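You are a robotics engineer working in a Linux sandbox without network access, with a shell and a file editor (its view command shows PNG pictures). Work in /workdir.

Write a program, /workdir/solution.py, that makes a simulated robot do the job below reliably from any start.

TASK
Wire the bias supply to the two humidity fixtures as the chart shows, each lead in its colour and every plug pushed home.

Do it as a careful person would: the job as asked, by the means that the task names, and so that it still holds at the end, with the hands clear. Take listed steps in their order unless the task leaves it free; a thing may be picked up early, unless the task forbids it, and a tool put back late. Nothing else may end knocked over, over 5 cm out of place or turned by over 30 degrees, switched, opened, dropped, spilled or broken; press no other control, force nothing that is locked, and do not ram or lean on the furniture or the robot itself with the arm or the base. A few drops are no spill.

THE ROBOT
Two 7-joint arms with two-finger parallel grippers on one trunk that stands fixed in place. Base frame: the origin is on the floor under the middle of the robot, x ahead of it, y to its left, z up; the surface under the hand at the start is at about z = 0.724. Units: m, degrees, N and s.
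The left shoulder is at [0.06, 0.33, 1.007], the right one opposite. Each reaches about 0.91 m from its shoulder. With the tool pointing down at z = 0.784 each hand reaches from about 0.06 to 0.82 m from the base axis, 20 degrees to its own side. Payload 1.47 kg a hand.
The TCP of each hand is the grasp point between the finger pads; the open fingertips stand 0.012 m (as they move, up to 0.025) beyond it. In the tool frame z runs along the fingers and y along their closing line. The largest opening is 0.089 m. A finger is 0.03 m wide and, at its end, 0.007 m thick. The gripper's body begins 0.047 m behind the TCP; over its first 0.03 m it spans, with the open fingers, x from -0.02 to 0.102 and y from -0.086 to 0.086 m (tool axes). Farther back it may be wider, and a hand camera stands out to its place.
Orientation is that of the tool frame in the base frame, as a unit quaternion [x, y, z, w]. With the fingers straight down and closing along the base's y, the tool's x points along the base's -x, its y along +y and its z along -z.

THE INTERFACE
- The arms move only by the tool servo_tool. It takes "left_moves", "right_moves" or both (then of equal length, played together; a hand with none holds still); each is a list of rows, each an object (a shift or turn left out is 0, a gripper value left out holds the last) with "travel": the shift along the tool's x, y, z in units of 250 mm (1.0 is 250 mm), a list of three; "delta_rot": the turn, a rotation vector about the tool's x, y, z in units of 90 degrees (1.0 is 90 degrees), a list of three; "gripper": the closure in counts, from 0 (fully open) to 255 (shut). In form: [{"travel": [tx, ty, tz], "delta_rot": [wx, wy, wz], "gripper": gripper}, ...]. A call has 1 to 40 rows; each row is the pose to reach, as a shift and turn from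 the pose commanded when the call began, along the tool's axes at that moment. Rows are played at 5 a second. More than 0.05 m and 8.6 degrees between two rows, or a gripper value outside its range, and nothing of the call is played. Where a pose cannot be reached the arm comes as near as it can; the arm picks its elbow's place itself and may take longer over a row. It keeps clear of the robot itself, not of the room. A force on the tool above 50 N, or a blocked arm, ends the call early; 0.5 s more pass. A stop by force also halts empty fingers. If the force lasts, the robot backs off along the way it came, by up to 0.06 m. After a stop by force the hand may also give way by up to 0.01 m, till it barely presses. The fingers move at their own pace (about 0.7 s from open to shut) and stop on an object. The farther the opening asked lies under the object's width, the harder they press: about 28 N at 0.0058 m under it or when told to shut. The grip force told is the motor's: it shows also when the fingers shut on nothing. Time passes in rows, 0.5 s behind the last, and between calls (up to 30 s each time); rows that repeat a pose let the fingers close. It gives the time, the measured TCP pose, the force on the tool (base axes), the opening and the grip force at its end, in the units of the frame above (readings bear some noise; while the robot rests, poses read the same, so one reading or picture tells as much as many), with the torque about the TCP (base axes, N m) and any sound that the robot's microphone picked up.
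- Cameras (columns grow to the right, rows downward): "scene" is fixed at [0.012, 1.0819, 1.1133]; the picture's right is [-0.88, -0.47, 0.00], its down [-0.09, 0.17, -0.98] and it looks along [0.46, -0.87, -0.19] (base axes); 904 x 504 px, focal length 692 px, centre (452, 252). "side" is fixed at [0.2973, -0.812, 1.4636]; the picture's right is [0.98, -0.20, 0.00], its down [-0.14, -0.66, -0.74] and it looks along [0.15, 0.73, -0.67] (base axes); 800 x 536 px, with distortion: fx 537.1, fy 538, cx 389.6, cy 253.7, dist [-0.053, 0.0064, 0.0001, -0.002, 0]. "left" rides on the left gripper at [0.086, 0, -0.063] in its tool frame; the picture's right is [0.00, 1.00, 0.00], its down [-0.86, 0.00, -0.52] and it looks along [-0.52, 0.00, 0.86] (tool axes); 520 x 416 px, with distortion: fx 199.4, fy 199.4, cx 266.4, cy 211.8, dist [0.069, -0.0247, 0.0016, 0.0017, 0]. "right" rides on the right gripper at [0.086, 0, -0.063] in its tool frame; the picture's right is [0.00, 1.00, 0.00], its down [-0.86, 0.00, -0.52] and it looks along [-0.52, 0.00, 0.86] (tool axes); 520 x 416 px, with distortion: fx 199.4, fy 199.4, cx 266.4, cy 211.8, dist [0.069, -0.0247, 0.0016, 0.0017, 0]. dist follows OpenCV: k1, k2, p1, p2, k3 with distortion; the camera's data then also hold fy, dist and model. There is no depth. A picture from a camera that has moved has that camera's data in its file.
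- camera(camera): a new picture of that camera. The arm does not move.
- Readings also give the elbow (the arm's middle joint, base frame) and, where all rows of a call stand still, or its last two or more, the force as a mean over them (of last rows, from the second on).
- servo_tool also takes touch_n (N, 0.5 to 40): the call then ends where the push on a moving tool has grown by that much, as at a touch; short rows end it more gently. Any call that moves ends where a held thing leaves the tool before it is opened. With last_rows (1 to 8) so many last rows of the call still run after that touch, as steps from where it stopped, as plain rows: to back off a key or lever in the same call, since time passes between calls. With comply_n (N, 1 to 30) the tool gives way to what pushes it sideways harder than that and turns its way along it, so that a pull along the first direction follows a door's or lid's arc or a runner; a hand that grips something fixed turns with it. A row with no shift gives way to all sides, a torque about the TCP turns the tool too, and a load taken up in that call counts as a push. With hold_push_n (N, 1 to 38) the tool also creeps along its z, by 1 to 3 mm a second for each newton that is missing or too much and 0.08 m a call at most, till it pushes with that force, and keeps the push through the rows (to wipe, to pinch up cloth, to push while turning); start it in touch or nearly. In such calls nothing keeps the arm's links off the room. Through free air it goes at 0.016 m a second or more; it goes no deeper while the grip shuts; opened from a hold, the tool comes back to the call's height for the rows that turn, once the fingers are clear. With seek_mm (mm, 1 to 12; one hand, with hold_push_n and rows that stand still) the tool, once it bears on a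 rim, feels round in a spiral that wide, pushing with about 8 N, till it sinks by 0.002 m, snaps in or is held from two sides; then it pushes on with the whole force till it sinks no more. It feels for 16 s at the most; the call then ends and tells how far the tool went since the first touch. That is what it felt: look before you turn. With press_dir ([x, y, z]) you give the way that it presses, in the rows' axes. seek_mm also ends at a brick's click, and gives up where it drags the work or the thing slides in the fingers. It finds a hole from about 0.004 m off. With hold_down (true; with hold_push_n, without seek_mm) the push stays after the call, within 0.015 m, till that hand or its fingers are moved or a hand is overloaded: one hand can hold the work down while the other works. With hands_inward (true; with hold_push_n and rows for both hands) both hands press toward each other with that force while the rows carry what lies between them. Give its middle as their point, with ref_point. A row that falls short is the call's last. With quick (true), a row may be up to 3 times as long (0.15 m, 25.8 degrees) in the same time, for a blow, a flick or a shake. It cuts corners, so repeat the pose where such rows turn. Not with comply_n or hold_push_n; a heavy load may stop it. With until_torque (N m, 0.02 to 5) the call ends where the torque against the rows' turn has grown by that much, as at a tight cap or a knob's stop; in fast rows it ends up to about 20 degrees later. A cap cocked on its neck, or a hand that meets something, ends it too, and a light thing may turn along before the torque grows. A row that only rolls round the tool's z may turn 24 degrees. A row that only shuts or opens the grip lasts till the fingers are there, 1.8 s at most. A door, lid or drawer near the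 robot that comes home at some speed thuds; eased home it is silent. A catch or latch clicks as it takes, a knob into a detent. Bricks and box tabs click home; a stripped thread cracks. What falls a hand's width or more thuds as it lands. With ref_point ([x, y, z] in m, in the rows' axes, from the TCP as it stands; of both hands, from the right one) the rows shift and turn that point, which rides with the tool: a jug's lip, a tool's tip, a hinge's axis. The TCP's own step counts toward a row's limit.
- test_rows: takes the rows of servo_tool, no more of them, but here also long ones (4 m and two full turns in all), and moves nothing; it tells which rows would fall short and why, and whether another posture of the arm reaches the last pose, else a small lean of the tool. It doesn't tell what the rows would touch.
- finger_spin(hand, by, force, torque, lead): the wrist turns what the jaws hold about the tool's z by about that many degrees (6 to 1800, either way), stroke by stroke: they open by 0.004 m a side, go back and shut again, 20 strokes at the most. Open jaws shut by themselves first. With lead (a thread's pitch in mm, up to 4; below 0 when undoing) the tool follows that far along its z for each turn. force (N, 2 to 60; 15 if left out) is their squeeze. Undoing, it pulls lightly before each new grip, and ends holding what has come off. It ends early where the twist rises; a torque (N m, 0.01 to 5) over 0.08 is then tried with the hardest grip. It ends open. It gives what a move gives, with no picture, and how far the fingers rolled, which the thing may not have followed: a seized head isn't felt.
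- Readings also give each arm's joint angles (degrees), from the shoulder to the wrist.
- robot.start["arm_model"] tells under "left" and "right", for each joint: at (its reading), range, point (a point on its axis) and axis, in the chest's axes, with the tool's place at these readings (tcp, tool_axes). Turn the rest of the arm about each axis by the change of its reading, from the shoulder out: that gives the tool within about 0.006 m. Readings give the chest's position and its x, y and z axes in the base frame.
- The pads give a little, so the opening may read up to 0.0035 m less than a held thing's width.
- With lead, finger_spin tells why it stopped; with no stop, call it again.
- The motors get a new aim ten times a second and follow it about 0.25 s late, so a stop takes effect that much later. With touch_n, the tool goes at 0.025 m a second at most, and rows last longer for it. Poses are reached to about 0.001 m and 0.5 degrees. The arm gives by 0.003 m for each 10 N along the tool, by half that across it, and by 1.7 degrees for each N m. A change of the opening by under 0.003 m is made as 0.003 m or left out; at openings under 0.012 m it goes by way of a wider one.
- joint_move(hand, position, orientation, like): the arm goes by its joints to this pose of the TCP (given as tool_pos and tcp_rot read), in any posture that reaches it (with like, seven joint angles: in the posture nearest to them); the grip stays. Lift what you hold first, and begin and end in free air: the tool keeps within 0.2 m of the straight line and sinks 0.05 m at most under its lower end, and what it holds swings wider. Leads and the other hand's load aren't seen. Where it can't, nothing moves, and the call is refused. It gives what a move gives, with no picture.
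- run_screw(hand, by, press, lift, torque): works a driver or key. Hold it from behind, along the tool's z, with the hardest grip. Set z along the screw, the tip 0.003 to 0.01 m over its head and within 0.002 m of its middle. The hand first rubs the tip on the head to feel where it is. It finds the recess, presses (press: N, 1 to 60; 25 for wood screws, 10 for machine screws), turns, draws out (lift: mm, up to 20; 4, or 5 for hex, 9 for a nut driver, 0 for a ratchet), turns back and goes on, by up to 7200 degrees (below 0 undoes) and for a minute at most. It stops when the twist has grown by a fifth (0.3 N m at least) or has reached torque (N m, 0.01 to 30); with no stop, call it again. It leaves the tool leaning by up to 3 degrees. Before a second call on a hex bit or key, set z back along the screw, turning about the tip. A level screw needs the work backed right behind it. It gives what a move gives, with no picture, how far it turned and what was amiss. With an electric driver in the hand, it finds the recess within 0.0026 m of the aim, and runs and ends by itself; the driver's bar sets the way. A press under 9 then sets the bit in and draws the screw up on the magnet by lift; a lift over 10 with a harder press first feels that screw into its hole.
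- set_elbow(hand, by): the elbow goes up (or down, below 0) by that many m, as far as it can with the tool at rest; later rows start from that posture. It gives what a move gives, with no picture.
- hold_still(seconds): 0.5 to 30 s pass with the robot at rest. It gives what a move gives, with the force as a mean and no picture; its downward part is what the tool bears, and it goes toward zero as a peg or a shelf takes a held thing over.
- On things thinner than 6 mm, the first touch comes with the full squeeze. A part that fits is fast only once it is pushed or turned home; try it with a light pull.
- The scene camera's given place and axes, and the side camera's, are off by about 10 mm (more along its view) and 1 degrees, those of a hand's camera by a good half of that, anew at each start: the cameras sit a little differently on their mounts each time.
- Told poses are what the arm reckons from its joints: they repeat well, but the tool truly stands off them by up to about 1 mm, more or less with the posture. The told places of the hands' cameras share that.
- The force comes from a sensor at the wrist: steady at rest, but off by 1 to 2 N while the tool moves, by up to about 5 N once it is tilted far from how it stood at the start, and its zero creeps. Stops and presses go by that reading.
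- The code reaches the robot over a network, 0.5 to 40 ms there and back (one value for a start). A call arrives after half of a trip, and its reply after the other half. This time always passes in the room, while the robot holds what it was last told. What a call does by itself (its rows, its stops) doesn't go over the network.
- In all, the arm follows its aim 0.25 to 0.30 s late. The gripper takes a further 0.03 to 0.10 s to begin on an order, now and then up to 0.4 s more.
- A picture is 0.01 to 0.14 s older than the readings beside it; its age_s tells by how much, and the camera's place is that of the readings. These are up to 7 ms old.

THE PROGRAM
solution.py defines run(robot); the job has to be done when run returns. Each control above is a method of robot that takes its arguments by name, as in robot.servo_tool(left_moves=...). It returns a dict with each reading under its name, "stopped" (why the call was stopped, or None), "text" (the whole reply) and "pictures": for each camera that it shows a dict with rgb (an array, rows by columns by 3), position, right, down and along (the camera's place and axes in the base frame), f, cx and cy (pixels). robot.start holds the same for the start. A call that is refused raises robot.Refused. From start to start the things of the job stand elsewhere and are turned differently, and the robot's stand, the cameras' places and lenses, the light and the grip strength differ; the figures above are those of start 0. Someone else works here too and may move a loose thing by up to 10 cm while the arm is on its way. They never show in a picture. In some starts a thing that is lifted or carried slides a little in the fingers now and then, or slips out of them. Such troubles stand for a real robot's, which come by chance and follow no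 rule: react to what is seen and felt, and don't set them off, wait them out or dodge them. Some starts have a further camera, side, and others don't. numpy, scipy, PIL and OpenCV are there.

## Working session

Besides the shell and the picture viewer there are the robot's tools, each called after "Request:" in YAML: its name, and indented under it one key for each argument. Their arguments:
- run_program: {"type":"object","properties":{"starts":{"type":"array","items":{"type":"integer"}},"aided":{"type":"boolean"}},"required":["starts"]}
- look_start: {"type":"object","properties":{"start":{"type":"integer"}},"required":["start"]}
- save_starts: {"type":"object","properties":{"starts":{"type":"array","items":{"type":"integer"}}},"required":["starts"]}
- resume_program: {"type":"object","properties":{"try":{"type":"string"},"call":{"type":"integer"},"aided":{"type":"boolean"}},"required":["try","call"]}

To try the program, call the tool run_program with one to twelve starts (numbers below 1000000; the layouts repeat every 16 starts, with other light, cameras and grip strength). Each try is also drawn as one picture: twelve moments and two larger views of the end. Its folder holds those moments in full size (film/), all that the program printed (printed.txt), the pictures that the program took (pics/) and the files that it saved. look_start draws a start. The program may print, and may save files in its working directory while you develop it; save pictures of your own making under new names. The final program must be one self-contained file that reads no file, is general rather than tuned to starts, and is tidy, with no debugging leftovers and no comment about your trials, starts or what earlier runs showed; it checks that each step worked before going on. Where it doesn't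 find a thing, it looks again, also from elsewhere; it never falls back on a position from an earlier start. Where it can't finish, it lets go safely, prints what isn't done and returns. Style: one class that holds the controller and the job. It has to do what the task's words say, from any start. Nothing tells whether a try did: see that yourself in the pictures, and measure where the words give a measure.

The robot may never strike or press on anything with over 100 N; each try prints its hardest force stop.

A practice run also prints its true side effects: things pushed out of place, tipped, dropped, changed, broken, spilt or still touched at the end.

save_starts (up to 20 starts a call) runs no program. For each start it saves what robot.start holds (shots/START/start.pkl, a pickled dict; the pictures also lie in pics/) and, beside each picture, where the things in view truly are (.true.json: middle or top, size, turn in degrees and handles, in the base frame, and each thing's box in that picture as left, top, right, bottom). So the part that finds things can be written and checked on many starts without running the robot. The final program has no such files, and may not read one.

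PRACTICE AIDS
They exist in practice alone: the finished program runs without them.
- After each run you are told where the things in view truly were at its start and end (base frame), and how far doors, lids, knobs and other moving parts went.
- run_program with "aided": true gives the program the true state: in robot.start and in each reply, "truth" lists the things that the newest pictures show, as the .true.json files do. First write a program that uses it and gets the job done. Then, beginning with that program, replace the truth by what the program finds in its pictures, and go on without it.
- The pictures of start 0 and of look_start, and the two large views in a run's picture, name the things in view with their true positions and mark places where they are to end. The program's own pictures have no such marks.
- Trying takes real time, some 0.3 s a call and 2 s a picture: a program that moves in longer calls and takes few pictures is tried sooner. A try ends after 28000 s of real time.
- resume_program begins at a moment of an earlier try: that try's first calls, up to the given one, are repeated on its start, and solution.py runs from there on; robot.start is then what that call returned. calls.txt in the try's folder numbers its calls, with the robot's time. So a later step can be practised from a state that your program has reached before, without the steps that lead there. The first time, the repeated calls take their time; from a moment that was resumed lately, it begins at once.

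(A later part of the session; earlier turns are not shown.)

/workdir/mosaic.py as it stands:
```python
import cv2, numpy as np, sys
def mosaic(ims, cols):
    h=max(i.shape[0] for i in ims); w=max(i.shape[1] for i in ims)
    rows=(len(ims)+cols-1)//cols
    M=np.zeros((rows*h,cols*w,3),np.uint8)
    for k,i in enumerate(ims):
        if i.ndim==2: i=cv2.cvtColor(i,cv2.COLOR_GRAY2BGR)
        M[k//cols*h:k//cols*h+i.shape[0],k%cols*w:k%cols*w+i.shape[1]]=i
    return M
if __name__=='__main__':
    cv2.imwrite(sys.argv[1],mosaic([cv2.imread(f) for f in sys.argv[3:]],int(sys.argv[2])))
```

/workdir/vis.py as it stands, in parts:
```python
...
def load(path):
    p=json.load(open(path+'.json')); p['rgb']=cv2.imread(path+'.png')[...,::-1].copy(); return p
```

```bash
cd /workdir; python3 -c "
from ba import *
E,J=run(0); print(J[[0,4,11,15]])" | tail -4; cat > exp_base.py <<'E'
import numpy as np, pickle, time
from scipy.spatial.transform import Rotation as Rot
DOWN=Rot.from_quat([0,1,0,0])
LOG=open('log.txt','w')
def log(*a): print(*a,file=LOG,flush=True)
def ori(yaw=0,pitch=0,roll=0):
    return Rot.from_euler('ZYX',[yaw,-pitch,roll],degrees=True)*DOWN
def G(gap): return int(round(255*(1-gap/0.0888)))
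def U(yaw): return np.array([np.cos(np.radians(yaw)),np.sin(np.radians(yaw)),0])
class J:
    def __init__(s,robot):
        s.r=robot; s.last=robot.start; s.n=0
        s.cmd={h:s.pose(h) for h in ('left','right')}
    def pose(s,h):
        return np.array(s.last[h+'_tool_pos']),Rot.from_quat(s.last[h+'_tcp_rot'])
    def tell(s,tag,h,p,R):
        log(tag,h,np.round(p,4),'err',np.round((s.pose(h)[0]-p)*1000,1),np.round((R.inv()*s.pose(h)[1]).as_rotvec(degrees=True),1),'gap',s.last[h+'_finger_gap'],s.last[h+'_finger_force'],s.last['stopped'],'t',s.last['time'],'F',s.last[h+'_force'],np.round(s.last[h+'_joint angles']).astype(int),[l for l in s.last['text'].split('\n') if not l.startswith(('left_','right_','chest','time')) and 'joints allow' not in l])
    def jm(s,h,p,R,like):
        s.last=s.r.joint_move(hand=h,position=list(p),orientation=R.as_quat().tolist(),like=like); s.cmd[h]=(np.array(p),R); s.tell('jm',h,p,R)
    def move(s,h,p,R,grip=None,step=0.04,hold=0,**kw):
        p0,R0=s.cmd[h]
        d=R0.inv().apply(np.array(p)-p0); w=(R0.inv()*R).as_rotvec(degrees=True)
        n=int(max(1,np.ceil(np.linalg.norm(d)/step),np.ceil(np.linalg.norm(w)/8)))
        rows=[dict(travel=(d*k/n/0.25).tolist(),delta_rot=(w*k/n/90).tolist()) for k in range(1,n+1)]
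        rows+=[dict(rows[-1])]*hold
        if grip is not None:
            for r in rows: r['gripper']=grip
        s.last=s.r.servo_tool(**{h+'_moves':rows},**kw)
        s.cmd[h]=(np.array(p),R)
        if kw: s.cmd[h]=(s.pose(h)[0],R)
        s.tell('mv'+str(list(kw) or ''),h,p,R)
    def look(s,c):
        r=s.r.camera(camera=c)
        pickle.dump(dict(pic=r['pictures'][c],hand=c,state=dict(s.last),truth=r.get('truth')),open(f'look{s.n:02d}.pkl','wb')); log('look',s.n,c); s.n+=1
        return [t for t in r.get('truth',[]) if 'plug' in t['name']]
E
cat exp_base.py > solution.py; cat >> solution.py <<'E'
def run(robot):
    j=J(robot); h='left'
    like=[-40,40,70,125,-45,65,-130]
    j.jm('right',[0.42,-0.42,0.95],ori(-10),like)
    j.jm('left',[0.48,0.2,0.9],ori(0),like)
    J1=np.array([0.6249,0.0457,0.766]); yaw=9.0
    n=U(yaw); t=U(yaw+90)
    def near(T,name,p): return min([q for q in T if name in q['name']],key=lambda q:np.linalg.norm(np.array(q['centre'])-p))
    for name,p,off,seek in [('red',[0.487,0.292,0.73],0.193,0),('red',[0.522,0.248,0.73],0.0,1)]:
        j.move(h,[0.48,0.2,0.9],ori(0),G(0.024))
        q=near(j.look(h),name,p); log(q)
        y=q['yaw']+90; g=np.array(q['centre'])-0.008*U(y)
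        j.move(h,[*g[:2],0.775],ori(y)); j.look(h)
        j.move(h,[*g[:2],0.74],ori(y),step=0.003,touch_n=3)
        z=j.pose(h)[0][2]+0.0015
        j.move(h,[*g[:2],z],ori(y)); j.look(h)
        j.move(h,[*g[:2],z],ori(y),255); j.look(h)
        z=j.pose(h)[0][2]
        j.move(h,[*g[:2],z+0.06],ori(y)); j.look(h)
        jack=J1+off*t; jack[2]=z+0.036
        j.move(h,jack-n*0.06+[0,0,0.03],ori(yaw))
        j.move(h,jack-n*0.042,ori(yaw)); log(near(j.look(h),name,jack)); j.look('scene')
        if not seek:
            j.move(h,jack-n*0.017,ori(yaw),step=0.002,touch_n=3); log(near(j.look(h),name,jack))
        else:
            j.move(h,jack-n*0.037,ori(yaw),step=0.002)
        j.move(h,*j.cmd[h],hold=2,hold_push_n=30,seek_mm=4,press_dir=[-1,0,0]); log(j.last['text']); log(near(j.look(h),name,jack)); log('depth',(j.pose(h)[0]-jack)@n)
        j.move(h,*j.cmd[h],G(0.024)); log(near(j.look(h),name,jack))
        j.move(h,j.cmd[h][0]+[0,0,0.04]-n*0.005,ori(yaw)); j.look(h); j.look('scene')
    j.move(h,[0.48,0.2,0.95],ori(0),0); j.look(h)
E
```

```text
[[ 0.58984448  0.23633015  0.76661196]
 [ 0.61630777  0.04527208  0.7660737 ]
 [ 0.65048513 -0.20508569  0.76561307]
 [ 0.67641612 -0.39683137  0.76540069]]
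```

```bash
cd /workdir; sed -i 's/J1=np.array(\[0.6249,0.0457,0.766\]); yaw=9.0/J1=np.array([0.6162,0.0452,0.766]); yaw=7.78/' solution.py
```

```text
(no output)
```

Request:
run_program:
  starts: [0]
  aided: true

```text
start 0: the program ran to its end; ended at 60 s after 51 calls; force stops 0; side effects: none; picture: runs/004_start0/film.png
truly, at the start (base frame, m): red test lead middle [0.413, 0.196, 0.726]; red banana plug middle [0.487, 0.292, 0.73], turned -51.0 degrees; red banana plug middle [0.522, 0.248, 0.73], turned -51.0 degrees; black test lead middle [0.39, 0.093, 0.727]; black banana plug middle [0.519, 0.085, 0.73], turned -99.0 degrees; black banana plug middle [0.498, 0.032, 0.73], turned -106.0 degrees; yellow test lead middle [0.37, 0.131, 0.728]; yellow banana plug middle [0.483, 0.175, 0.73], turned -74.0 degrees; yellow banana plug middle [0.494, 0.137, 0.73], turned -79.0 degrees; blue test lead middle [0.416, -0.044, 0.726]; blue banana plug middle [0.531, -0.005, 0.73], turned -85.0 degrees; blue banana plug middle [0.536, -0.061, 0.73], turned -85.0 degrees; yellow test lead middle [0.494, -0.391, 0.726]; yellow banana plug middle [0.593, -0.322, 0.73], turned -69.0 degrees; yellow banana plug middle [0.613, -0.374, 0.73], turned -69.0 degrees; blue test lead middle [0.408, -0.278, 0.726]
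truly, at the end (base frame, m): red test lead middle [0.447, 0.205, 0.732]; red banana plug middle [0.573, 0.234, 0.765], turned -83.0 degrees; red banana plug middle [0.523, 0.249, 0.73], turned -41.0 degrees; black test lead middle [0.39, 0.093, 0.727]; black banana plug middle [0.519, 0.085, 0.73], turned -99.0 degrees; black banana plug middle [0.498, 0.032, 0.73], turned -106.0 degrees; yellow test lead middle [0.37, 0.133, 0.728]; yellow banana plug middle [0.483, 0.177, 0.73], turned -81.0 degrees; yellow banana plug middle [0.494, 0.137, 0.73], turned -79.0 degrees; blue test lead middle [0.416, -0.044, 0.726]; blue banana plug middle [0.531, -0.005, 0.73], turned -85.0 degrees; blue banana plug middle [0.536, -0.061, 0.73], turned -85.0 degrees; yellow test lead middle [0.494, -0.391, 0.726]; yellow banana plug middle [0.593, -0.322, 0.73], turned -69.0 degrees; yellow banana plug middle [0.613, -0.374, 0.73], turned -69.0 degrees; blue test lead middle [0.408, -0.278, 0.726]
```

```bash
cd /workdir; cat runs/004_start0/log.txt | grep -v '^right_\|^chest\|^look\|^left_\|^time' | sed -E "s/ +/ /g; s/'size.*0.056\], //; s/, 'box.*//"
```

```text
jm right [ 0.42 -0.42 0.95] err [ 0. -0.3 -0.1] [-0. -0.1 -0. ] gap 0.0888 0.1 None t 4.1 F [-0.1, -0.3, 0.0] [ -91 92 122 130 -70 116 -126] []
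jm left [0.48 0.2 0.9 ] err [-0.4 -0.1 0.6] [ 0.2 -0.1 -0.1] gap 0.0888 0.0 None t 7.2 F [-0.9, 0.1, 0.0] [ -71 30 95 128 -35 60 -136] []
mv left [0.48 0.2 0.9 ] err [-0.1 0.3 -0.3] [ 0.1 -0.1 -0.1] gap 0.0241 0.1 None t 8.6 F [0.1, 0.0, -0.2] [ -71 30 94 128 -35 60 -136] []
{'name': 'red banana plug', 'centre': [0.487, 0.292, 0.73], 'yaw': -51.0, 'tilt': 90, 'foot_top_z': [0.724, 0.736]}
mv left [0.4808 0.287 0.775 ] err [-0.1 -0.6 0. ] [-0.1 -0. -0.2] gap 0.0241 0.2 None t 10.2 F [0.0, 0.0, 0.0] [ -60 28 63 136 -43 39 -104] []
mv['touch_n'] left [0.4808 0.287 0.74 ] err [0.6 0.6 9.1] [-0.1 -0. -0. ] gap 0.0241 0.1 stopped in row 11 (left hand): the force on the tool changed by as much as was asked; the commanded pose now lies on the row's line, as far along as the tool got t 12.9 F [0.0, 0.2, 0.4] [ -54 31 57 135 -48 36 -101] ["stopped in row 11 (left hand): the force on the tool changed by as much as was asked; the commanded pose now lies on the row's line, as far along as the tool got"]
mv left [0.4808 0.287 0.7506] err [-0.7 -0.3 -0.1] [-0.1 -0. -0. ] gap 0.0241 0.1 None t 13.7 F [-0.2, -0.1, 0.0] [ -55 31 57 136 -48 36 -101] []
mv left [0.4808 0.287 0.7506] err [-0.8 -0.3 -0.1] [-0.1 -0. -0. ] gap 0.0118 27.8 None t 14.7 F [-0.4, 0.2, -0.2] [ -55 31 57 136 -48 36 -101] []
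mv left [0.4808 0.287 0.8105] err [-1.7 -0.4 -0.2] [-0.1 -0. -0. ] gap 0.0118 28.5 None t 15.6 F [-0.2, -0.1, -0.3] [ -68 23 73 136 -35 42 -110] []
mv left [0.5306 0.2283 0.8165] err [-0.4 0.2 -0.5] [-0.3 -0.1 0.2] gap 0.0118 27.6 None t 17.0 F [0.2, 0.2, -0.3] [ -51 36 67 122 -44 51 -130] []
mv left [0.5485 0.2307 0.7865] err [-0.5 -0.8 -0.2] [-0.2 -0.2 0.1] gap 0.0118 27.9 None t 17.9 F [-0.3, -0.4, 0.2] [ -45 40 61 119 -48 50 -128] []
{'name': 'red banana plug', 'centre': [0.557, 0.231, 0.766], 'yaw': -82.0, 'tilt': 90, 'foot_top_z': [0.76, 0.772]}
mv['touch_n'] left [0.5732 0.2341 0.7865] err [-16. -2.8 -0.7] [-0.2 -0.2 0.1] gap 0.0118 28.1 stopped in row 7 (left hand): the force on the tool changed by as much as was asked; the commanded pose now lies on the row's line, as far along as the tool got t 19.9 F [0.1, 0.2, 0.3] [ -44 41 60 117 -48 51 -129] ["stopped in row 7 (left hand): the force on the tool changed by as much as was asked; the commanded pose now lies on the row's line, as far along as the tool got"]
{'name': 'red banana plug', 'centre': [0.566, 0.233, 0.766], 'yaw': -82.0, 'tilt': 90, 'foot_top_z': [0.76, 0.772]}
mv['hold_push_n', 'seek_mm', 'press_dir'] left [0.5572 0.2313 0.7858] err [9.6 0.7 1.5] [-1.6 3.3 -0. ] gap 0.0118 28.0 stopped in row 3 (left hand): it sank and bears again, or is held from two sides; the commanded pose is now the measured one t 23.7 F [0.0, 0.2, -0.4] [ -40 44 58 111 -46 57 -131] ['the left tool went since the first touch: [0.0082, 0.0008, 0.0011]', 'stopped in row 3 (left hand): it sank and bears again, or is held from two sides; the commanded pose is now the measured one']
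left joints allow a turn about the tool's z of: [50.0, -360.0]
the left tool went since the first touch: [0.0082, 0.0008, 0.0011]
stopped in row 3 (left hand): it sank and bears again, or is held from two sides; the commanded pose is now the measured one
{'name': 'red banana plug', 'centre': [0.574, 0.234, 0.767], 'yaw': -82.0, 'tilt': 88, 'foot_top_z': [0.76, 0.774]}
depth -0.02365821541847986
mv left [0.5668 0.232 0.7873] err [0. 0.1 0. ] [-1.6 3.3 -0. ] gap 0.0241 0.0 None t 24.7 F [0.0, 0.2, 0.3] [ -40 44 58 111 -46 57 -131] []
{'name': 'red banana plug', 'centre': [0.574, 0.234, 0.767], 'yaw': -82.0, 'tilt': 88, 'foot_top_z': [0.76, 0.774]}
mv left [0.5618 0.2313 0.8273] err [ 2.9 -0.3 0.1] [-1.6 3.2 -0. ] gap 0.0241 0.2 None t 25.6 F [0.1, 0.4, 0.2] [ -43 40 63 111 -41 60 -133] []
mv left [0.48 0.2 0.9 ] err [ 6.3 -1.8 3.5] [-1.1 3.1 0.1] gap 0.0241 0.1 None t 26.9 F [0.1, 0.5, -0.2] [ -64 27 88 123 -30 63 -140] []
{'name': 'red banana plug', 'centre': [0.523, 0.249, 0.73], 'yaw': -43.0, 'tilt': 90, 'foot_top_z': [0.724, 0.736]}
mv left [0.5175 0.2431 0.775 ] err [-0.5 -0.6 3.3] [-3.4 1.7 0.2] gap 0.0241 0.0 None t 28.6 F [-1.3, -0.6, 1.2] [-42 32 54 124 -38 47 -96] []
mv['touch_n'] left [0.5175 0.2431 0.74 ] err [-0. -0.6 37.2] [-3.3 1.5 0.3] gap 0.0241 0.1 stopped in row 3 (left hand): the force on the tool changed by as much as was asked; the commanded pose now lies on the row's line, as far along as the tool got t 29.8 F [-1.2, -0.2, 3.1] [-42 32 54 124 -38 46 -96] ["stopped in row 3 (left hand): the force on the tool changed by as much as was asked; the commanded pose now lies on the row's line, as far along as the tool got"]
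mv left [0.5175 0.2431 0.7787] err [-0.9 0.4 -0.2] [-3.3 1.6 0.3] gap 0.0241 0.2 None t 30.6 F [-0.4, -0.7, 1.0] [-42 32 54 124 -38 46 -96] []
mv left [0.5175 0.2431 0.7787] err [-0.1 0.9 -0.4] [-3.3 1.6 -0.2] gap 0.0 22.3 None t 31.8 F [0.1, 0.1, 0.2] [-42 32 54 124 -38 47 -96] []
mv left [0.5175 0.2431 0.8383] err [ 2.8 -0.2 -1.2] [-3.3 1.5 -0.2] gap 0.0 22.2 None t 32.7 F [0.2, 0.3, -0.1] [ -48 26 62 122 -29 53 -101] []
mv left [0.5568 0.0371 0.8443] err [ 3.5 1.2 -6.3] [-1.7 3.3 -0. ] gap 0.0 22.6 None t 35.3 F [0.2, 0.2, 0.1] [ -13 48 58 93 -42 68 -117] []
mv left [0.5746 0.0395 0.8143] err [ 1.2 -0.1 -7.5] [-1.6 3.5 0.1] gap 0.0 22.2 None t 36.0 F [-0.1, -0.5, 0.2] [ -11 52 55 90 -44 66 -118] []
{'name': 'red banana plug', 'centre': [0.573, 0.234, 0.765], 'yaw': -83.0, 'tilt': 93, 'foot_top_z': [0.758, 0.772]}
mv left [0.5795 0.0402 0.8143] err [ 0.9 -0.4 -8.4] [-1.7 3.4 -0. ] gap 0.0 22.4 None t 38.1 F [-0.2, 0.3, 0.4] [ -10 52 54 88 -44 66 -118] []
mv['hold_push_n', 'seek_mm', 'press_dir'] left [0.5795 0.0402 0.8143] err [ 19.8 3.1 -12.3] [-0.7 3.1 0.4] gap 0.0 22.1 None t 56.2 F [-7.6, -3.2, 1.4] [ -10 54 53 85 -44 66 -121] ['the left tool went since the first touch: [0.0, 0.0008, -0.0024]']
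left joints allow a turn about the tool's z of: [60.0, -340.0]
the left tool went since the first touch: [0.0, 0.0008, -0.0024]
{'name': 'red banana plug', 'centre': [0.573, 0.234, 0.765], 'yaw': -83.0, 'tilt': 93, 'foot_top_z': [0.758, 0.772]}
depth -0.017001640581999707
mv left [0.5993 0.0433 0.802 ] err [-0.1 0.1 -0.1] [-0.8 3. 0.6] gap 0.0241 0.1 None t 57.6 F [-0.1, -0.3, -0.2] [ -10 54 53 85 -44 66 -121] []
{'name': 'red banana plug', 'centre': [0.573, 0.234, 0.765], 'yaw': -83.0, 'tilt': 93, 'foot_top_z': [0.758, 0.772]}
mv left [0.5943 0.0426 0.842 ] err [ 7. 4.5 -0. ] [-0.7 2.9 -0. ] gap 0.0241 0.2 None t 58.6 F [-0.5, 0.2, -0.5] [ -10 51 55 84 -41 70 -122] []
mv left [0.48 0.2 0.95] err [12.6 3.2 6.3] [-0.3 3. 0.1] gap 0.0888 0.2 None t 60.4 F [-0.2, -0.1, 0.3] [ -71 23 95 118 -24 69 -145] []
```

```bash
cd /workdir; cat > show.py <<'E'
import pickle,cv2,sys
from mosaic import mosaic
def L(run,i):
    return pickle.load(open(f'runs/{run}/look{i:02d}.pkl','rb'))['pic']['rgb'][...,::-1]
def Z(im,x0,y0,w,h,s): return cv2.resize(im[y0:y0+h,x0:x0+w],None,fx=s,fy=s,interpolation=cv2.INTER_CUBIC)
E
python3 - <<'E'
from show import *
r='004_start0'
ims=[Z(L(r,i),200,200,140,140,3) for i in (2,3,5,7,8,9)]+[Z(L(r,i),60,0,420,416,1) for i in (10,13)]
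a=mosaic(ims,4); b=mosaic([Z(L(r,6),270,240,280,150,3),Z(L(r,11),270,240,280,150,3)],2)
import numpy as np
cv2.imwrite('my/a.png',np.vstack([a,b]))
E
```

```text
(no output)
```

View /workdir/my/a.png

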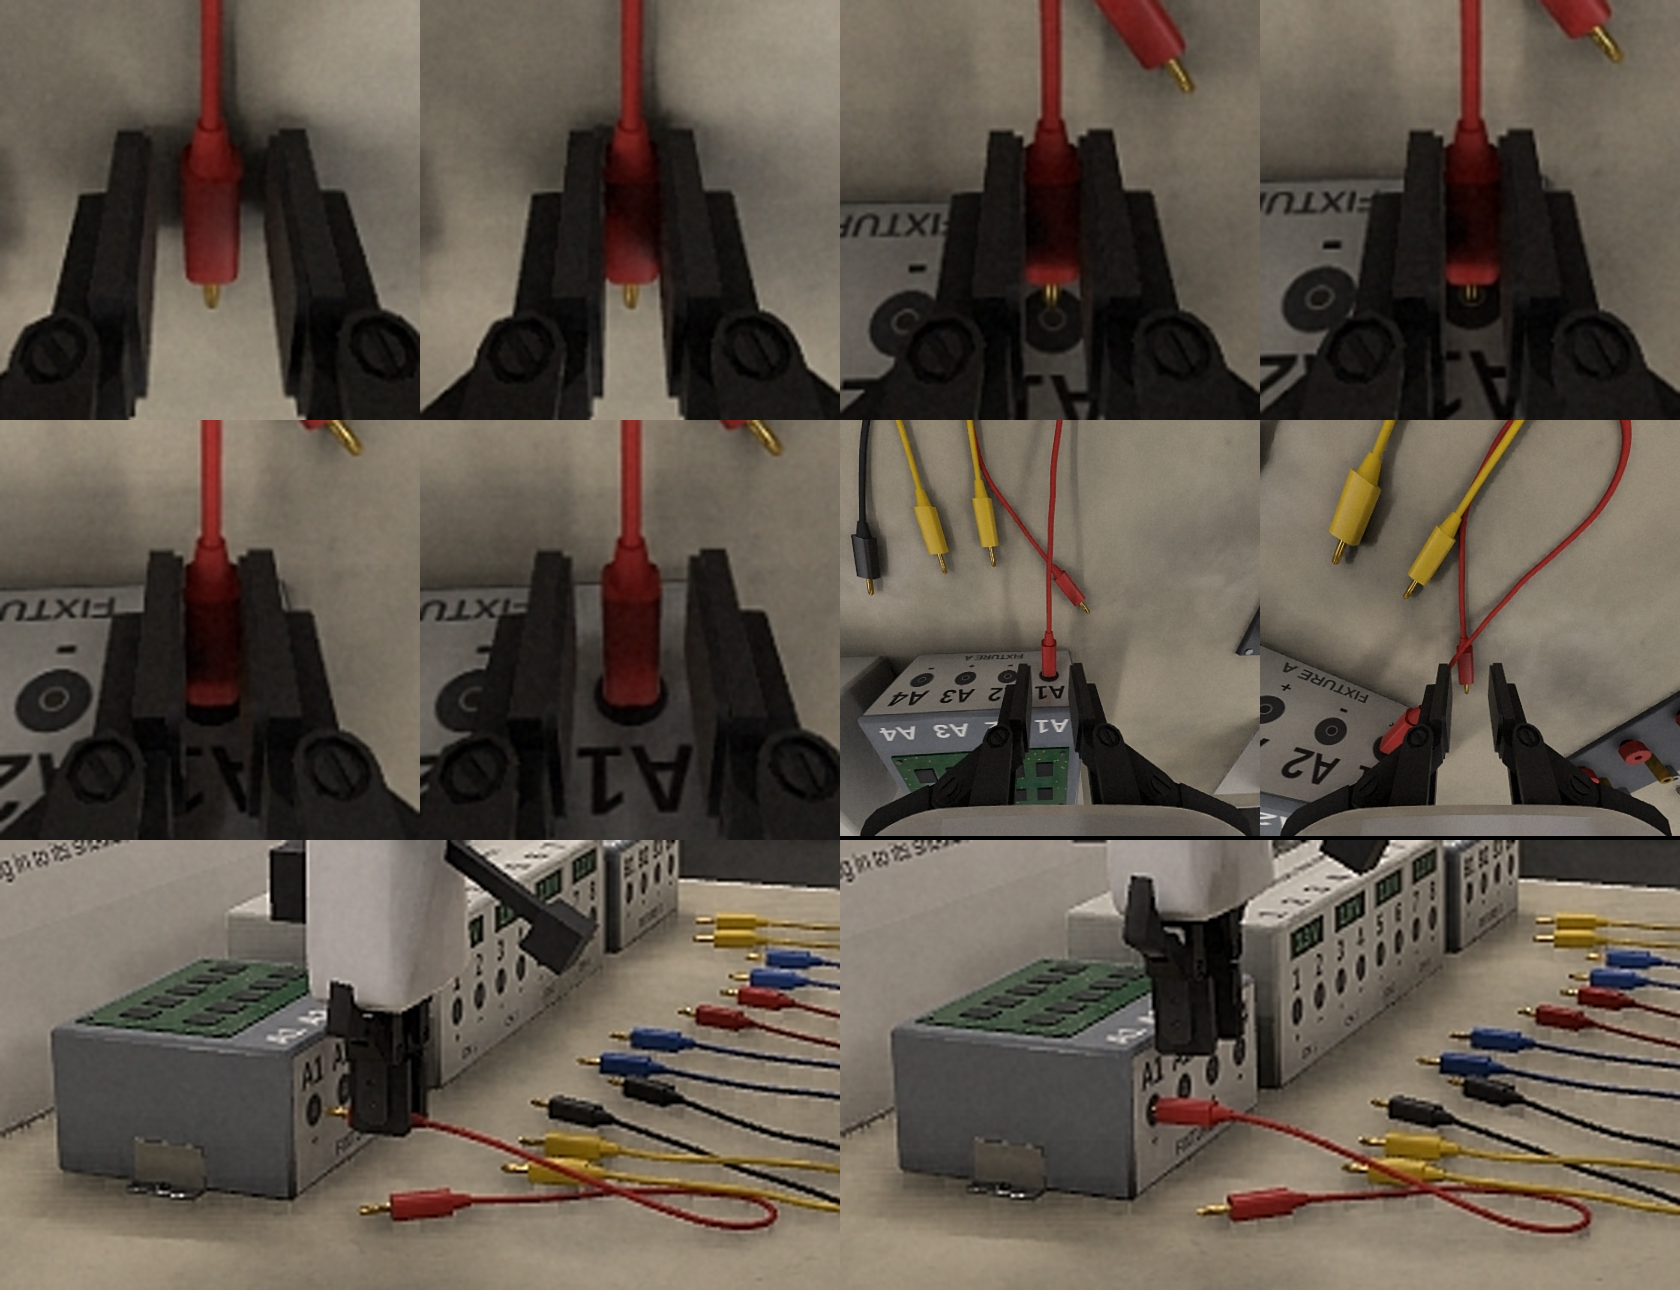

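```bash
cd /workdir; cat exp_base.py > solution.py; cat >> solution.py <<'E'
def run(robot):
    j=J(robot); h='left'
    like=[-40,40,70,125,-45,65,-130]
    j.jm('left',[0.48,0.2,0.9],ori(0),like)
    J1=np.array([0.6162,0.0452,0.766]); yaw=7.78
    n=U(yaw); t=U(yaw+90)
    def near(T,name,p): return min([q for q in T if name in q['name']],key=lambda q:np.linalg.norm(np.array(q['centre'])-p))
    y=39; g=np.array([0.487,0.292,0.73])-0.008*U(y)
    j.move(h,[*g[:2],0.775],ori(y),G(0.024))
    z=0.7500
    j.move(h,[*g[:2],z],ori(y))
    j.move(h,[*g[:2],z],ori(y),255)
    z=j.pose(h)[0][2]
    j.move(h,[*g[:2],z+0.06],ori(y))
    jack=J1+0.193*t; jack[2]=z+0.036
    def rep(tag):
        p,R=j.pose(h); F=np.array(j.last[h+'_force'])
        log('@',tag,'pos',np.round([(p-jack)@n*1000+36,(p-jack)@t*1000,(p-jack)[2]*1000],1),'rot',np.round((ori(yaw).inv()*R).as_rotvec(degrees=True),1),'F',np.round([F@n,F@t,F[2]],1),j.last[h+'_torque'],j.last[h+'_finger_gap'],(j.last['stopped'] or '')[:60],[k for k in j.last if 'sound' in k or 'hear' in k])
    j.move(h,jack-n*0.06+[0,0,0.03],ori(yaw))
    for dy,dz,ds in [(0,0,list(range(0,27,2))+[16,12,8,4,0]),(0.001,0,[2,6,10]),(0.002,0,[2,6,10]),(0.003,0,[0,2,4,6]),(0,0.002,[2,4,6,10]),(0,-0.002,[2,4,6,10]),(0,0.005,[-1,0,1,2,4,6])]:
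        o=jack+dy*t+[0,0,dz]
        j.move(h,o-n*0.042,ori(yaw)); rep(f'--- {dy} {dz}')
        for d in ds:
            j.move(h,o-n*(0.036-d/1000),ori(yaw),step=0.002); rep(d)
            if j.last['stopped']: j.cmd[h]=(j.pose(h)[0],ori(yaw))
            if d in (20,26): log('@',near(j.look(h),'red',jack))
        j.move(h,o-n*0.045,ori(yaw),step=0.003); log('@',near(j.look(h),'red',jack),j.pose(h)[0])
E
```

```text
(no output)
```

Request:
run_program:
  starts: [0]
  aided: true

```text
start 0: the program ran to its end; ended at 67 s after 72 calls; force stops 0; side effects: bw red lead a is still touched; picture: runs/005_start0/film.png
truly, at the start (base frame, m): red test lead middle [0.413, 0.196, 0.726]; red banana plug middle [0.487, 0.292, 0.73], turned -51.0 degrees; red banana plug middle [0.522, 0.248, 0.73], turned -51.0 degrees; black test lead middle [0.39, 0.093, 0.727]; black banana plug middle [0.519, 0.085, 0.73], turned -99.0 degrees; black banana plug middle [0.498, 0.032, 0.73], turned -106.0 degrees; yellow test lead middle [0.37, 0.131, 0.728]; yellow banana plug middle [0.483, 0.175, 0.73], turned -74.0 degrees; yellow banana plug middle [0.494, 0.137, 0.73], turned -79.0 degrees; blue test lead middle [0.416, -0.044, 0.726]; blue banana plug middle [0.531, -0.005, 0.73], turned -85.0 degrees; blue banana plug middle [0.536, -0.061, 0.73], turned -85.0 degrees; yellow test lead middle [0.494, -0.391, 0.726]; yellow banana plug middle [0.593, -0.322, 0.73], turned -69.0 degrees; yellow banana plug middle [0.613, -0.374, 0.73], turned -69.0 degrees; blue test lead middle [0.408, -0.278, 0.726]
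truly, at the end (base frame, m): red test lead middle [0.436, 0.201, 0.737]; red banana plug middle [0.554, 0.231, 0.771], turned -82.0 degrees; red banana plug middle [0.523, 0.249, 0.73], turned -41.0 degrees; black test lead middle [0.39, 0.093, 0.727]; black banana plug middle [0.519, 0.085, 0.73], turned -99.0 degrees; black banana plug middle [0.498, 0.032, 0.73], turned -106.0 degrees; yellow test lead middle [0.37, 0.133, 0.728]; yellow banana plug middle [0.483, 0.177, 0.73], turned -81.0 degrees; yellow banana plug middle [0.494, 0.137, 0.73], turned -79.0 degrees; blue test lead middle [0.416, -0.044, 0.726]; blue banana plug middle [0.531, -0.005, 0.73], turned -85.0 degrees; blue banana plug middle [0.536, -0.061, 0.73], turned -85.0 degrees; yellow test lead middle [0.494, -0.391, 0.726]; yellow banana plug middle [0.593, -0.322, 0.73], turned -69.0 degrees; yellow banana plug middle [0.613, -0.374, 0.73], turned -69.0 degrees; blue test lead middle [0.408, -0.278, 0.726]
```

```bash
cd /workdir; cat runs/005_start0/log.txt | grep '^@' | sed -E "s/ +/ /g; s/'size.*0.056\], //; s/, 'foot[^}]*//; s/'name.*plug', //"
```

```text
@ --- 0 0 pos [-5.7 -1. 0.1] rot [ 0.1 -0.2 -0.1] F [ 0.4 -0.1 -0.7] [-0.03, 0.07, 0.0] 0.0118 []
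@ 0 pos [-0. -0. -0.6] rot [ 0.1 -0.2 -0.2] F [ 0. 0.1 -0.5] [-0.02, 0.0, -0.01] 0.0118 []
@ 2 pos [ 1.5 -0.1 -0.3] rot [ 0.1 -0.2 -0.1] F [-1.1 -0.9 -0.1] [-0.05, -0.05, -0.05] 0.0118 []
@ 4 pos [ 3. -0.3 -0.3] rot [ 0.2 -0.1 -0.1] F [-2.4 -1.4 0.7] [-0.01, 0.04, -0.05] 0.0118 []
@ 6 pos [ 4. -0.5 0. ] rot [ 0.1 0.1 -0. ] F [-4.1 -0.9 1.4] [-0.03, -0.03, -0.03] 0.0118 []
@ 8 pos [ 4.5 -0.5 0. ] rot [-0. 0.3 -0. ] F [-7.9 0.2 3.2] [-0.04, 0.07, -0.01] 0.0118 []
@ 10 pos [ 5.3 -0.3 0. ] rot [-0. 0.3 0.1] F [-10.8 -0. 4. ] [0.03, 0.01, 0.0] 0.0118 []
@ 12 pos [ 9.1 -0.7 0. ] rot [ 0.1 0.2 -0. ] F [-5.3 -0.4 1.1] [0.0, 0.01, -0.01] 0.0118 []
@ 14 pos [ 9.6 -0.7 0.1] rot [-0. 0.3 0.1] F [-10. 0.5 3.7] [0.03, 0.11, 0.01] 0.0118 []
@ 16 pos [10.1 -0.6 0.2] rot [-0.1 0.4 -0. ] F [-13.1 2.3 5.3] [0.0, 0.1, 0.06] 0.0118 []
@ 18 pos [10.6 -0.6 0.3] rot [-0. 0.6 0.1] F [-15.6 2.2 6.2] [0.04, 0.13, 0.05] 0.0118 []
@ 20 pos [11.4 -0.6 0.2] rot [-0.2 0.8 0.1] F [-20. 3.3 8.2] [0.06, 0.13, 0.09] 0.0118 []
@ {'centre': [0.574, 0.234, 0.766], 'yaw': -82.0, 'tilt': 89}
@ 22 pos [11.8 -0.7 0.2] rot [-0.2 0.9 0.1] F [-22.8 3.7 9.4] [0.02, 0.14, 0.1] 0.0118 []
@ 24 pos [16. -0.7 -0.3] rot [-0.2 0.8 0.1] F [-17.7 2. 7. ] [0.06, 0.12, 0.05] 0.0118 ['heard']
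@ 26 pos [16.1 -0.7 -0.3] rot [-0.2 0.9 0.1] F [-22.9 3.6 9.7] [0.0, 0.08, 0.06] 0.0118 []
@ {'centre': [0.578, 0.234, 0.766], 'yaw': -82.0, 'tilt': 90}
@ 16 pos [15.9 -0.6 -0.6] rot [0.1 0.2 0.1] F [-2.8 -0.7 0.3] [-0.05, 0.11, -0.08] 0.0118 []
@ 12 pos [15.7 -0.5 -0.8] rot [ 0.4 -0.2 0.1] F [ 8. -4.4 -6.1] [-0.14, 0.03, -0.15] 0.0118 []
@ 8 pos [14. -0.2 -0.7] rot [ 0.5 -0.4 -0. ] F [13.5 -5.8 -7.9] [-0.07, -0.03, -0.18] 0.0118 []
@ 4 pos [ 6.1 -0.3 -0.8] rot [ 0.2 -0.2 -0. ] F [ 5. -3.5 -4. ] [-0.07, 0.07, -0.13] 0.0118 []
@ 0 pos [ 0.4 -0. 0.2] rot [ 0.1 -0.1 -0.1] F [-0.1 0.3 0.1] [-0.05, -0.01, -0.01] 0.0118 ['heard']
@ {'centre': [0.554, 0.231, 0.766], 'yaw': -82.0, 'tilt': 91} [0.5458 0.2302 0.7854]
@ --- 0.001 0 pos [-5.9 1. -0.1] rot [ 0.1 -0.1 -0.1] F [-0.1 0. 0. ] [0.0, -0.01, -0.01] 0.0118 []
@ 2 pos [ 1.3 0.3 -0.5] rot [ 0.2 0. -0. ] F [-1.2 -1.3 -1. ] [-0.08, 0.02, -0.06] 0.0118 []
@ 6 pos [ 3.8 -0.2 -0.4] rot [0.2 0.1 0.2] F [-3.7 -2.4 0.3] [-0.08, 0.06, -0.09] 0.0118 []
@ 10 pos [ 8.2 -0.2 -0.4] rot [0.2 0.2 0.2] F [-5. -2. 1.3] [-0.05, 0.05, -0.08] 0.0118 []
@ {'centre': [0.553, 0.232, 0.766], 'yaw': -82.0, 'tilt': 91} [0.5454 0.2314 0.7853]
@ --- 0.002 0 pos [-5.9 2. -0.1] rot [ 0.1 -0.1 -0.1] F [-0. -0.1 -0.1] [0.01, -0.01, 0.0] 0.0118 []
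@ 2 pos [ 0.6 1.1 -0.9] rot [0.2 0.1 0.1] F [-2. -1.5 -0.2] [-0.05, 0.1, -0.06] 0.0118 []
@ 6 pos [ 3.5 0.1 -0.4] rot [0.2 0.2 0.3] F [-3. -2.1 -0.5] [-0.13, 0.15, -0.08] 0.0118 []
@ 10 pos [ 5.3 -0.1 -0.4] rot [0.1 0.4 0.3] F [-9.5 -1. 3.5] [-0.1, 0.08, -0.05] 0.0118 []
@ {'centre': [0.553, 0.233, 0.766], 'yaw': -82.0, 'tilt': 91} [0.5452 0.2322 0.7852]
@ --- 0.003 0 pos [-5.9 3.1 -0.3] rot [ 0.1 -0.1 -0.1] F [-0.1 -0.1 0. ] [0.01, -0.02, 0.0] 0.0118 []
@ 0 pos [-0.4 2.9 -0.6] rot [ 0.1 -0.1 -0.1] F [-0.6 0.1 0.3] [-0.03, -0.03, -0.01] 0.0118 []
@ 2 pos [-0.3 3. -0.3] rot [-0. 0.2 -0.1] F [-4.8 1.3 1.3] [-0.07, 0.04, 0.03] 0.0118 []
@ 4 pos [-0.2 2.7 -0.6] rot [-0. 0.3 -0. ] F [-7.6 1.5 1.6] [-0.09, 0.09, 0.03] 0.0118 []
@ 6 pos [ 3.7 0. -0.3] rot [0.3 0.3 0.3] F [-2.1 -3.4 -1.3] [-0.13, 0.08, -0.13] 0.0118 []
@ {'centre': [0.553, 0.234, 0.766], 'yaw': -82.0, 'tilt': 91} [0.5454 0.2331 0.7856]
@ --- 0 0.002 pos [-6.4 -0.2 2.1] rot [ 0.1 -0.1 -0.1] F [-0.2 0.3 0. ] [-0.04, -0.03, 0.0] 0.0118 []
@ 2 pos [ 0.6 -0.4 1. ] rot [ 0.1 0.2 -0.1] F [-2.3 0.1 -1.4] [-0.03, 0.19, -0.01] 0.0118 []
@ 4 pos [ 2. -0.1 0.2] rot [ 0.1 0.2 -0. ] F [-2.5 -0.6 -2.7] [-0.04, 0.17, -0.02] 0.0118 []
@ 6 pos [ 3.9 -0.3 0.1] rot [ 0.1 0.5 -0. ] F [-4.4 -0.5 -2.7] [-0.03, 0.2, -0.02] 0.0118 []
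@ 10 pos [ 7.4 -0.5 0.1] rot [ 0.1 0.5 -0. ] F [-4.5 0. -3.4] [-0.09, 0.26, -0.02] 0.0118 []
@ {'centre': [0.554, 0.232, 0.768], 'yaw': -82.0, 'tilt': 90} [0.5455 0.2305 0.7878]
@ --- 0 -0.002 pos [-6.4 -0.4 -2. ] rot [ 0.1 -0.1 -0.1] F [0.3 0.4 0.2] [-0.06, 0.04, -0.01] 0.0118 []
@ 2 pos [-0.1 -0.3 -1.9] rot [ 0.1 0.1 -0. ] F [-4.4 0.5 1.5] [-0.05, -0.01, -0.01] 0.0118 []
@ 4 pos [ 0. -0.4 -1.8] rot [-0.1 0.3 -0. ] F [-8.9 1.5 3.9] [0.0, 0.03, 0.04] 0.0118 []
@ 6 pos [ 0.1 -0.5 -1.7] rot [-0.1 0.4 -0. ] F [-13.4 2.8 5.9] [0.01, 0.07, 0.09] 0.0118 []
@ 10 pos [ 0.2 -0.6 -1.6] rot [-0.3 0.8 -0. ] F [-20.1 4.2 8.7] [0.04, 0.13, 0.15] 0.0118 []
@ {'centre': [0.553, 0.232, 0.764], 'yaw': -82.0, 'tilt': 90} [0.5454 0.2308 0.7836]
@ --- 0 0.005 pos [-5.8 0.2 5.1] rot [ 0.1 -0.1 -0.1] F [ 0.6 0.3 -0.4] [-0.05, 0.1, -0.01] 0.0118 []
@ -1 pos [-0.6 -0.4 5.2] rot [ 0.1 -0.1 -0.1] F [-0.3 0.1 -0.1] [-0.01, -0.03, 0.0] 0.0118 []
@ 0 pos [-0.2 -0.2 5. ] rot [ 0.1 0. -0. ] F [-1.3 0.1 0.3] [-0.02, 0.02, -0.01] 0.0118 []
@ 1 pos [-0.2 -0.1 5.1] rot [ 0.1 0. -0. ] F [-3.1 -0.3 0.7] [0.01, -0.03, -0.02] 0.0118 []
@ 2 pos [-0.2 -0.4 4.7] rot [-0. 0.2 -0.1] F [-5. 0.8 1.2] [0.0, 0.06, 0.02] 0.0118 []
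@ 4 pos [-0.2 -0.6 4.2] rot [-0. 0.5 -0. ] F [-8.4 1. 1.9] [0.03, 0.07, 0.03] 0.0118 []
@ 6 pos [-0.1 -0.9 4. ] rot [-0. 0.6 -0. ] F [-13.2 2.4 3.6] [0.02, 0.08, 0.07] 0.0118 []
@ {'centre': [0.554, 0.231, 0.771], 'yaw': -82.0, 'tilt': 90} [0.5458 0.2299 0.7901]
```

```bash
cd /workdir; grep -o "heard[^]]*" runs/005_start0/log.txt | sort | uniq -c; cat > kin.py <<'E'
import numpy as np,pickle
from scipy.spatial.transform import Rotation as Rot
from scipy.optimize import least_squares
M=pickle.load(open('/workdir/shots/0/start.pkl','rb'))['arm_model']['left']
DOWN=Rot.from_quat([0,1,0,0])
def fk(q):
    R=np.eye(3);t=np.zeros(3);pts=[]
    for a,p,d in zip(M['axis'],M['point'],np.radians(np.array(q)-M['at'])):
        pts.append(R@p+t); r=Rot.from_rotvec(np.array(a)*d).as_matrix(); t=t+R@(p-r@p); R=R@r
    return R@M['tcp']+t+[0,0,1.007],R@np.array(M['tool_axes']).T,np.array(pts)+[0,0,1.007]
def swivel(P):
    a=P[5]-P[0];a/=np.linalg.norm(a); l=np.cross([0,0,1],a);l/=np.linalg.norm(l);u=np.cross(a,l);e=P[3]-P[0]
    return np.degrees(np.arctan2(e@l,e@u))
def ik(p,o,psi):
    R=Rot.from_euler('ZYX',[o[0],-o[1],o[2]],degrees=True)*DOWN
    def f(q):
        x,r,P=fk(q); return np.r_[(x-p)*300,(R.inv()*Rot.from_matrix(r)).as_rotvec(degrees=True),swivel(P)-psi]
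    r=least_squares(f,[-50,40,65,125,-45,55,-130]); return r.x,r.cost
if __name__=='__main__':
    np.set_printoptions(suppress=True,linewidth=200)
    for psi in (30,45): print('home',psi,ik([0.38,0.38,0.98],(15,0,0),psi)[0].round(),fk(ik([0.38,0.38,0.98],(15,0,0),psi)[0])[2][3].round(2))
    for r in (0.25,0.3,0.4,0.5,0.6,0.7,0.74,0.76):
        print(r,[(ik([0.06+r,0.33,0.745],(0,0,0),psi)[0].round().astype(int).tolist(),round(ik([0.06+r,0.33,0.745],(0,0,0),psi)[1])) for psi in (35,65)])
    for q in ([-45,40,61,119,-48,50,-128],[-71,30,95,128,-35,60,-136],[-11,52,55,90,-44,66,-118]): print(swivel(fk(q)[2]))
E
python3 kin.py
```

```text
      2 heard'
      1 heard: pop'
      1 heard: snap'
home 30 [-143.   38.  142.  141.  -23.   72. -152.] [-0.04  0.44  1.26]
home 45 [-128.   47.  132.  140.  -34.   78. -142.] [-0.03  0.5   1.23]
0.25 [([-111, 35, 92, 167, -70, 37, -133], 0), ([-110, 65, 88, 165, -85, 65, -126], 0)]
0.3 [([-95, 35, 82, 158, -67, 38, -133], 0), ([-99, 65, 85, 156, -84, 66, -126], 0)]
0.4 [([-71, 39, 67, 139, -60, 41, -138], 0), ([-81, 67, 80, 137, -80, 67, -129], 0)]
0.5 [([-52, 45, 55, 118, -53, 46, -145], 0), ([-65, 69, 76, 116, -76, 69, -135], 0)]
0.6 [([-36, 54, 45, 93, -45, 54, -154], 0), ([-49, 73, 71, 90, -72, 72, -144], 0)]
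0.7 [([-18, 70, 38, 53, -38, 67, -166], 0), ([-26, 81, 67, 51, -68, 78, -159], 0)]
0.74 [([-7, 83, 36, 23, -37, 76, -173], 4), ([-11, 88, 67, 23, -68, 81, -169], 5)]
0.76 [([-7, 84, 36, 23, -38, 72, -173], 23), ([-11, 88, 67, 23, -69, 78, -169], 24)]
34.278987771358906
32.1634578613394
40.397297743636265
```

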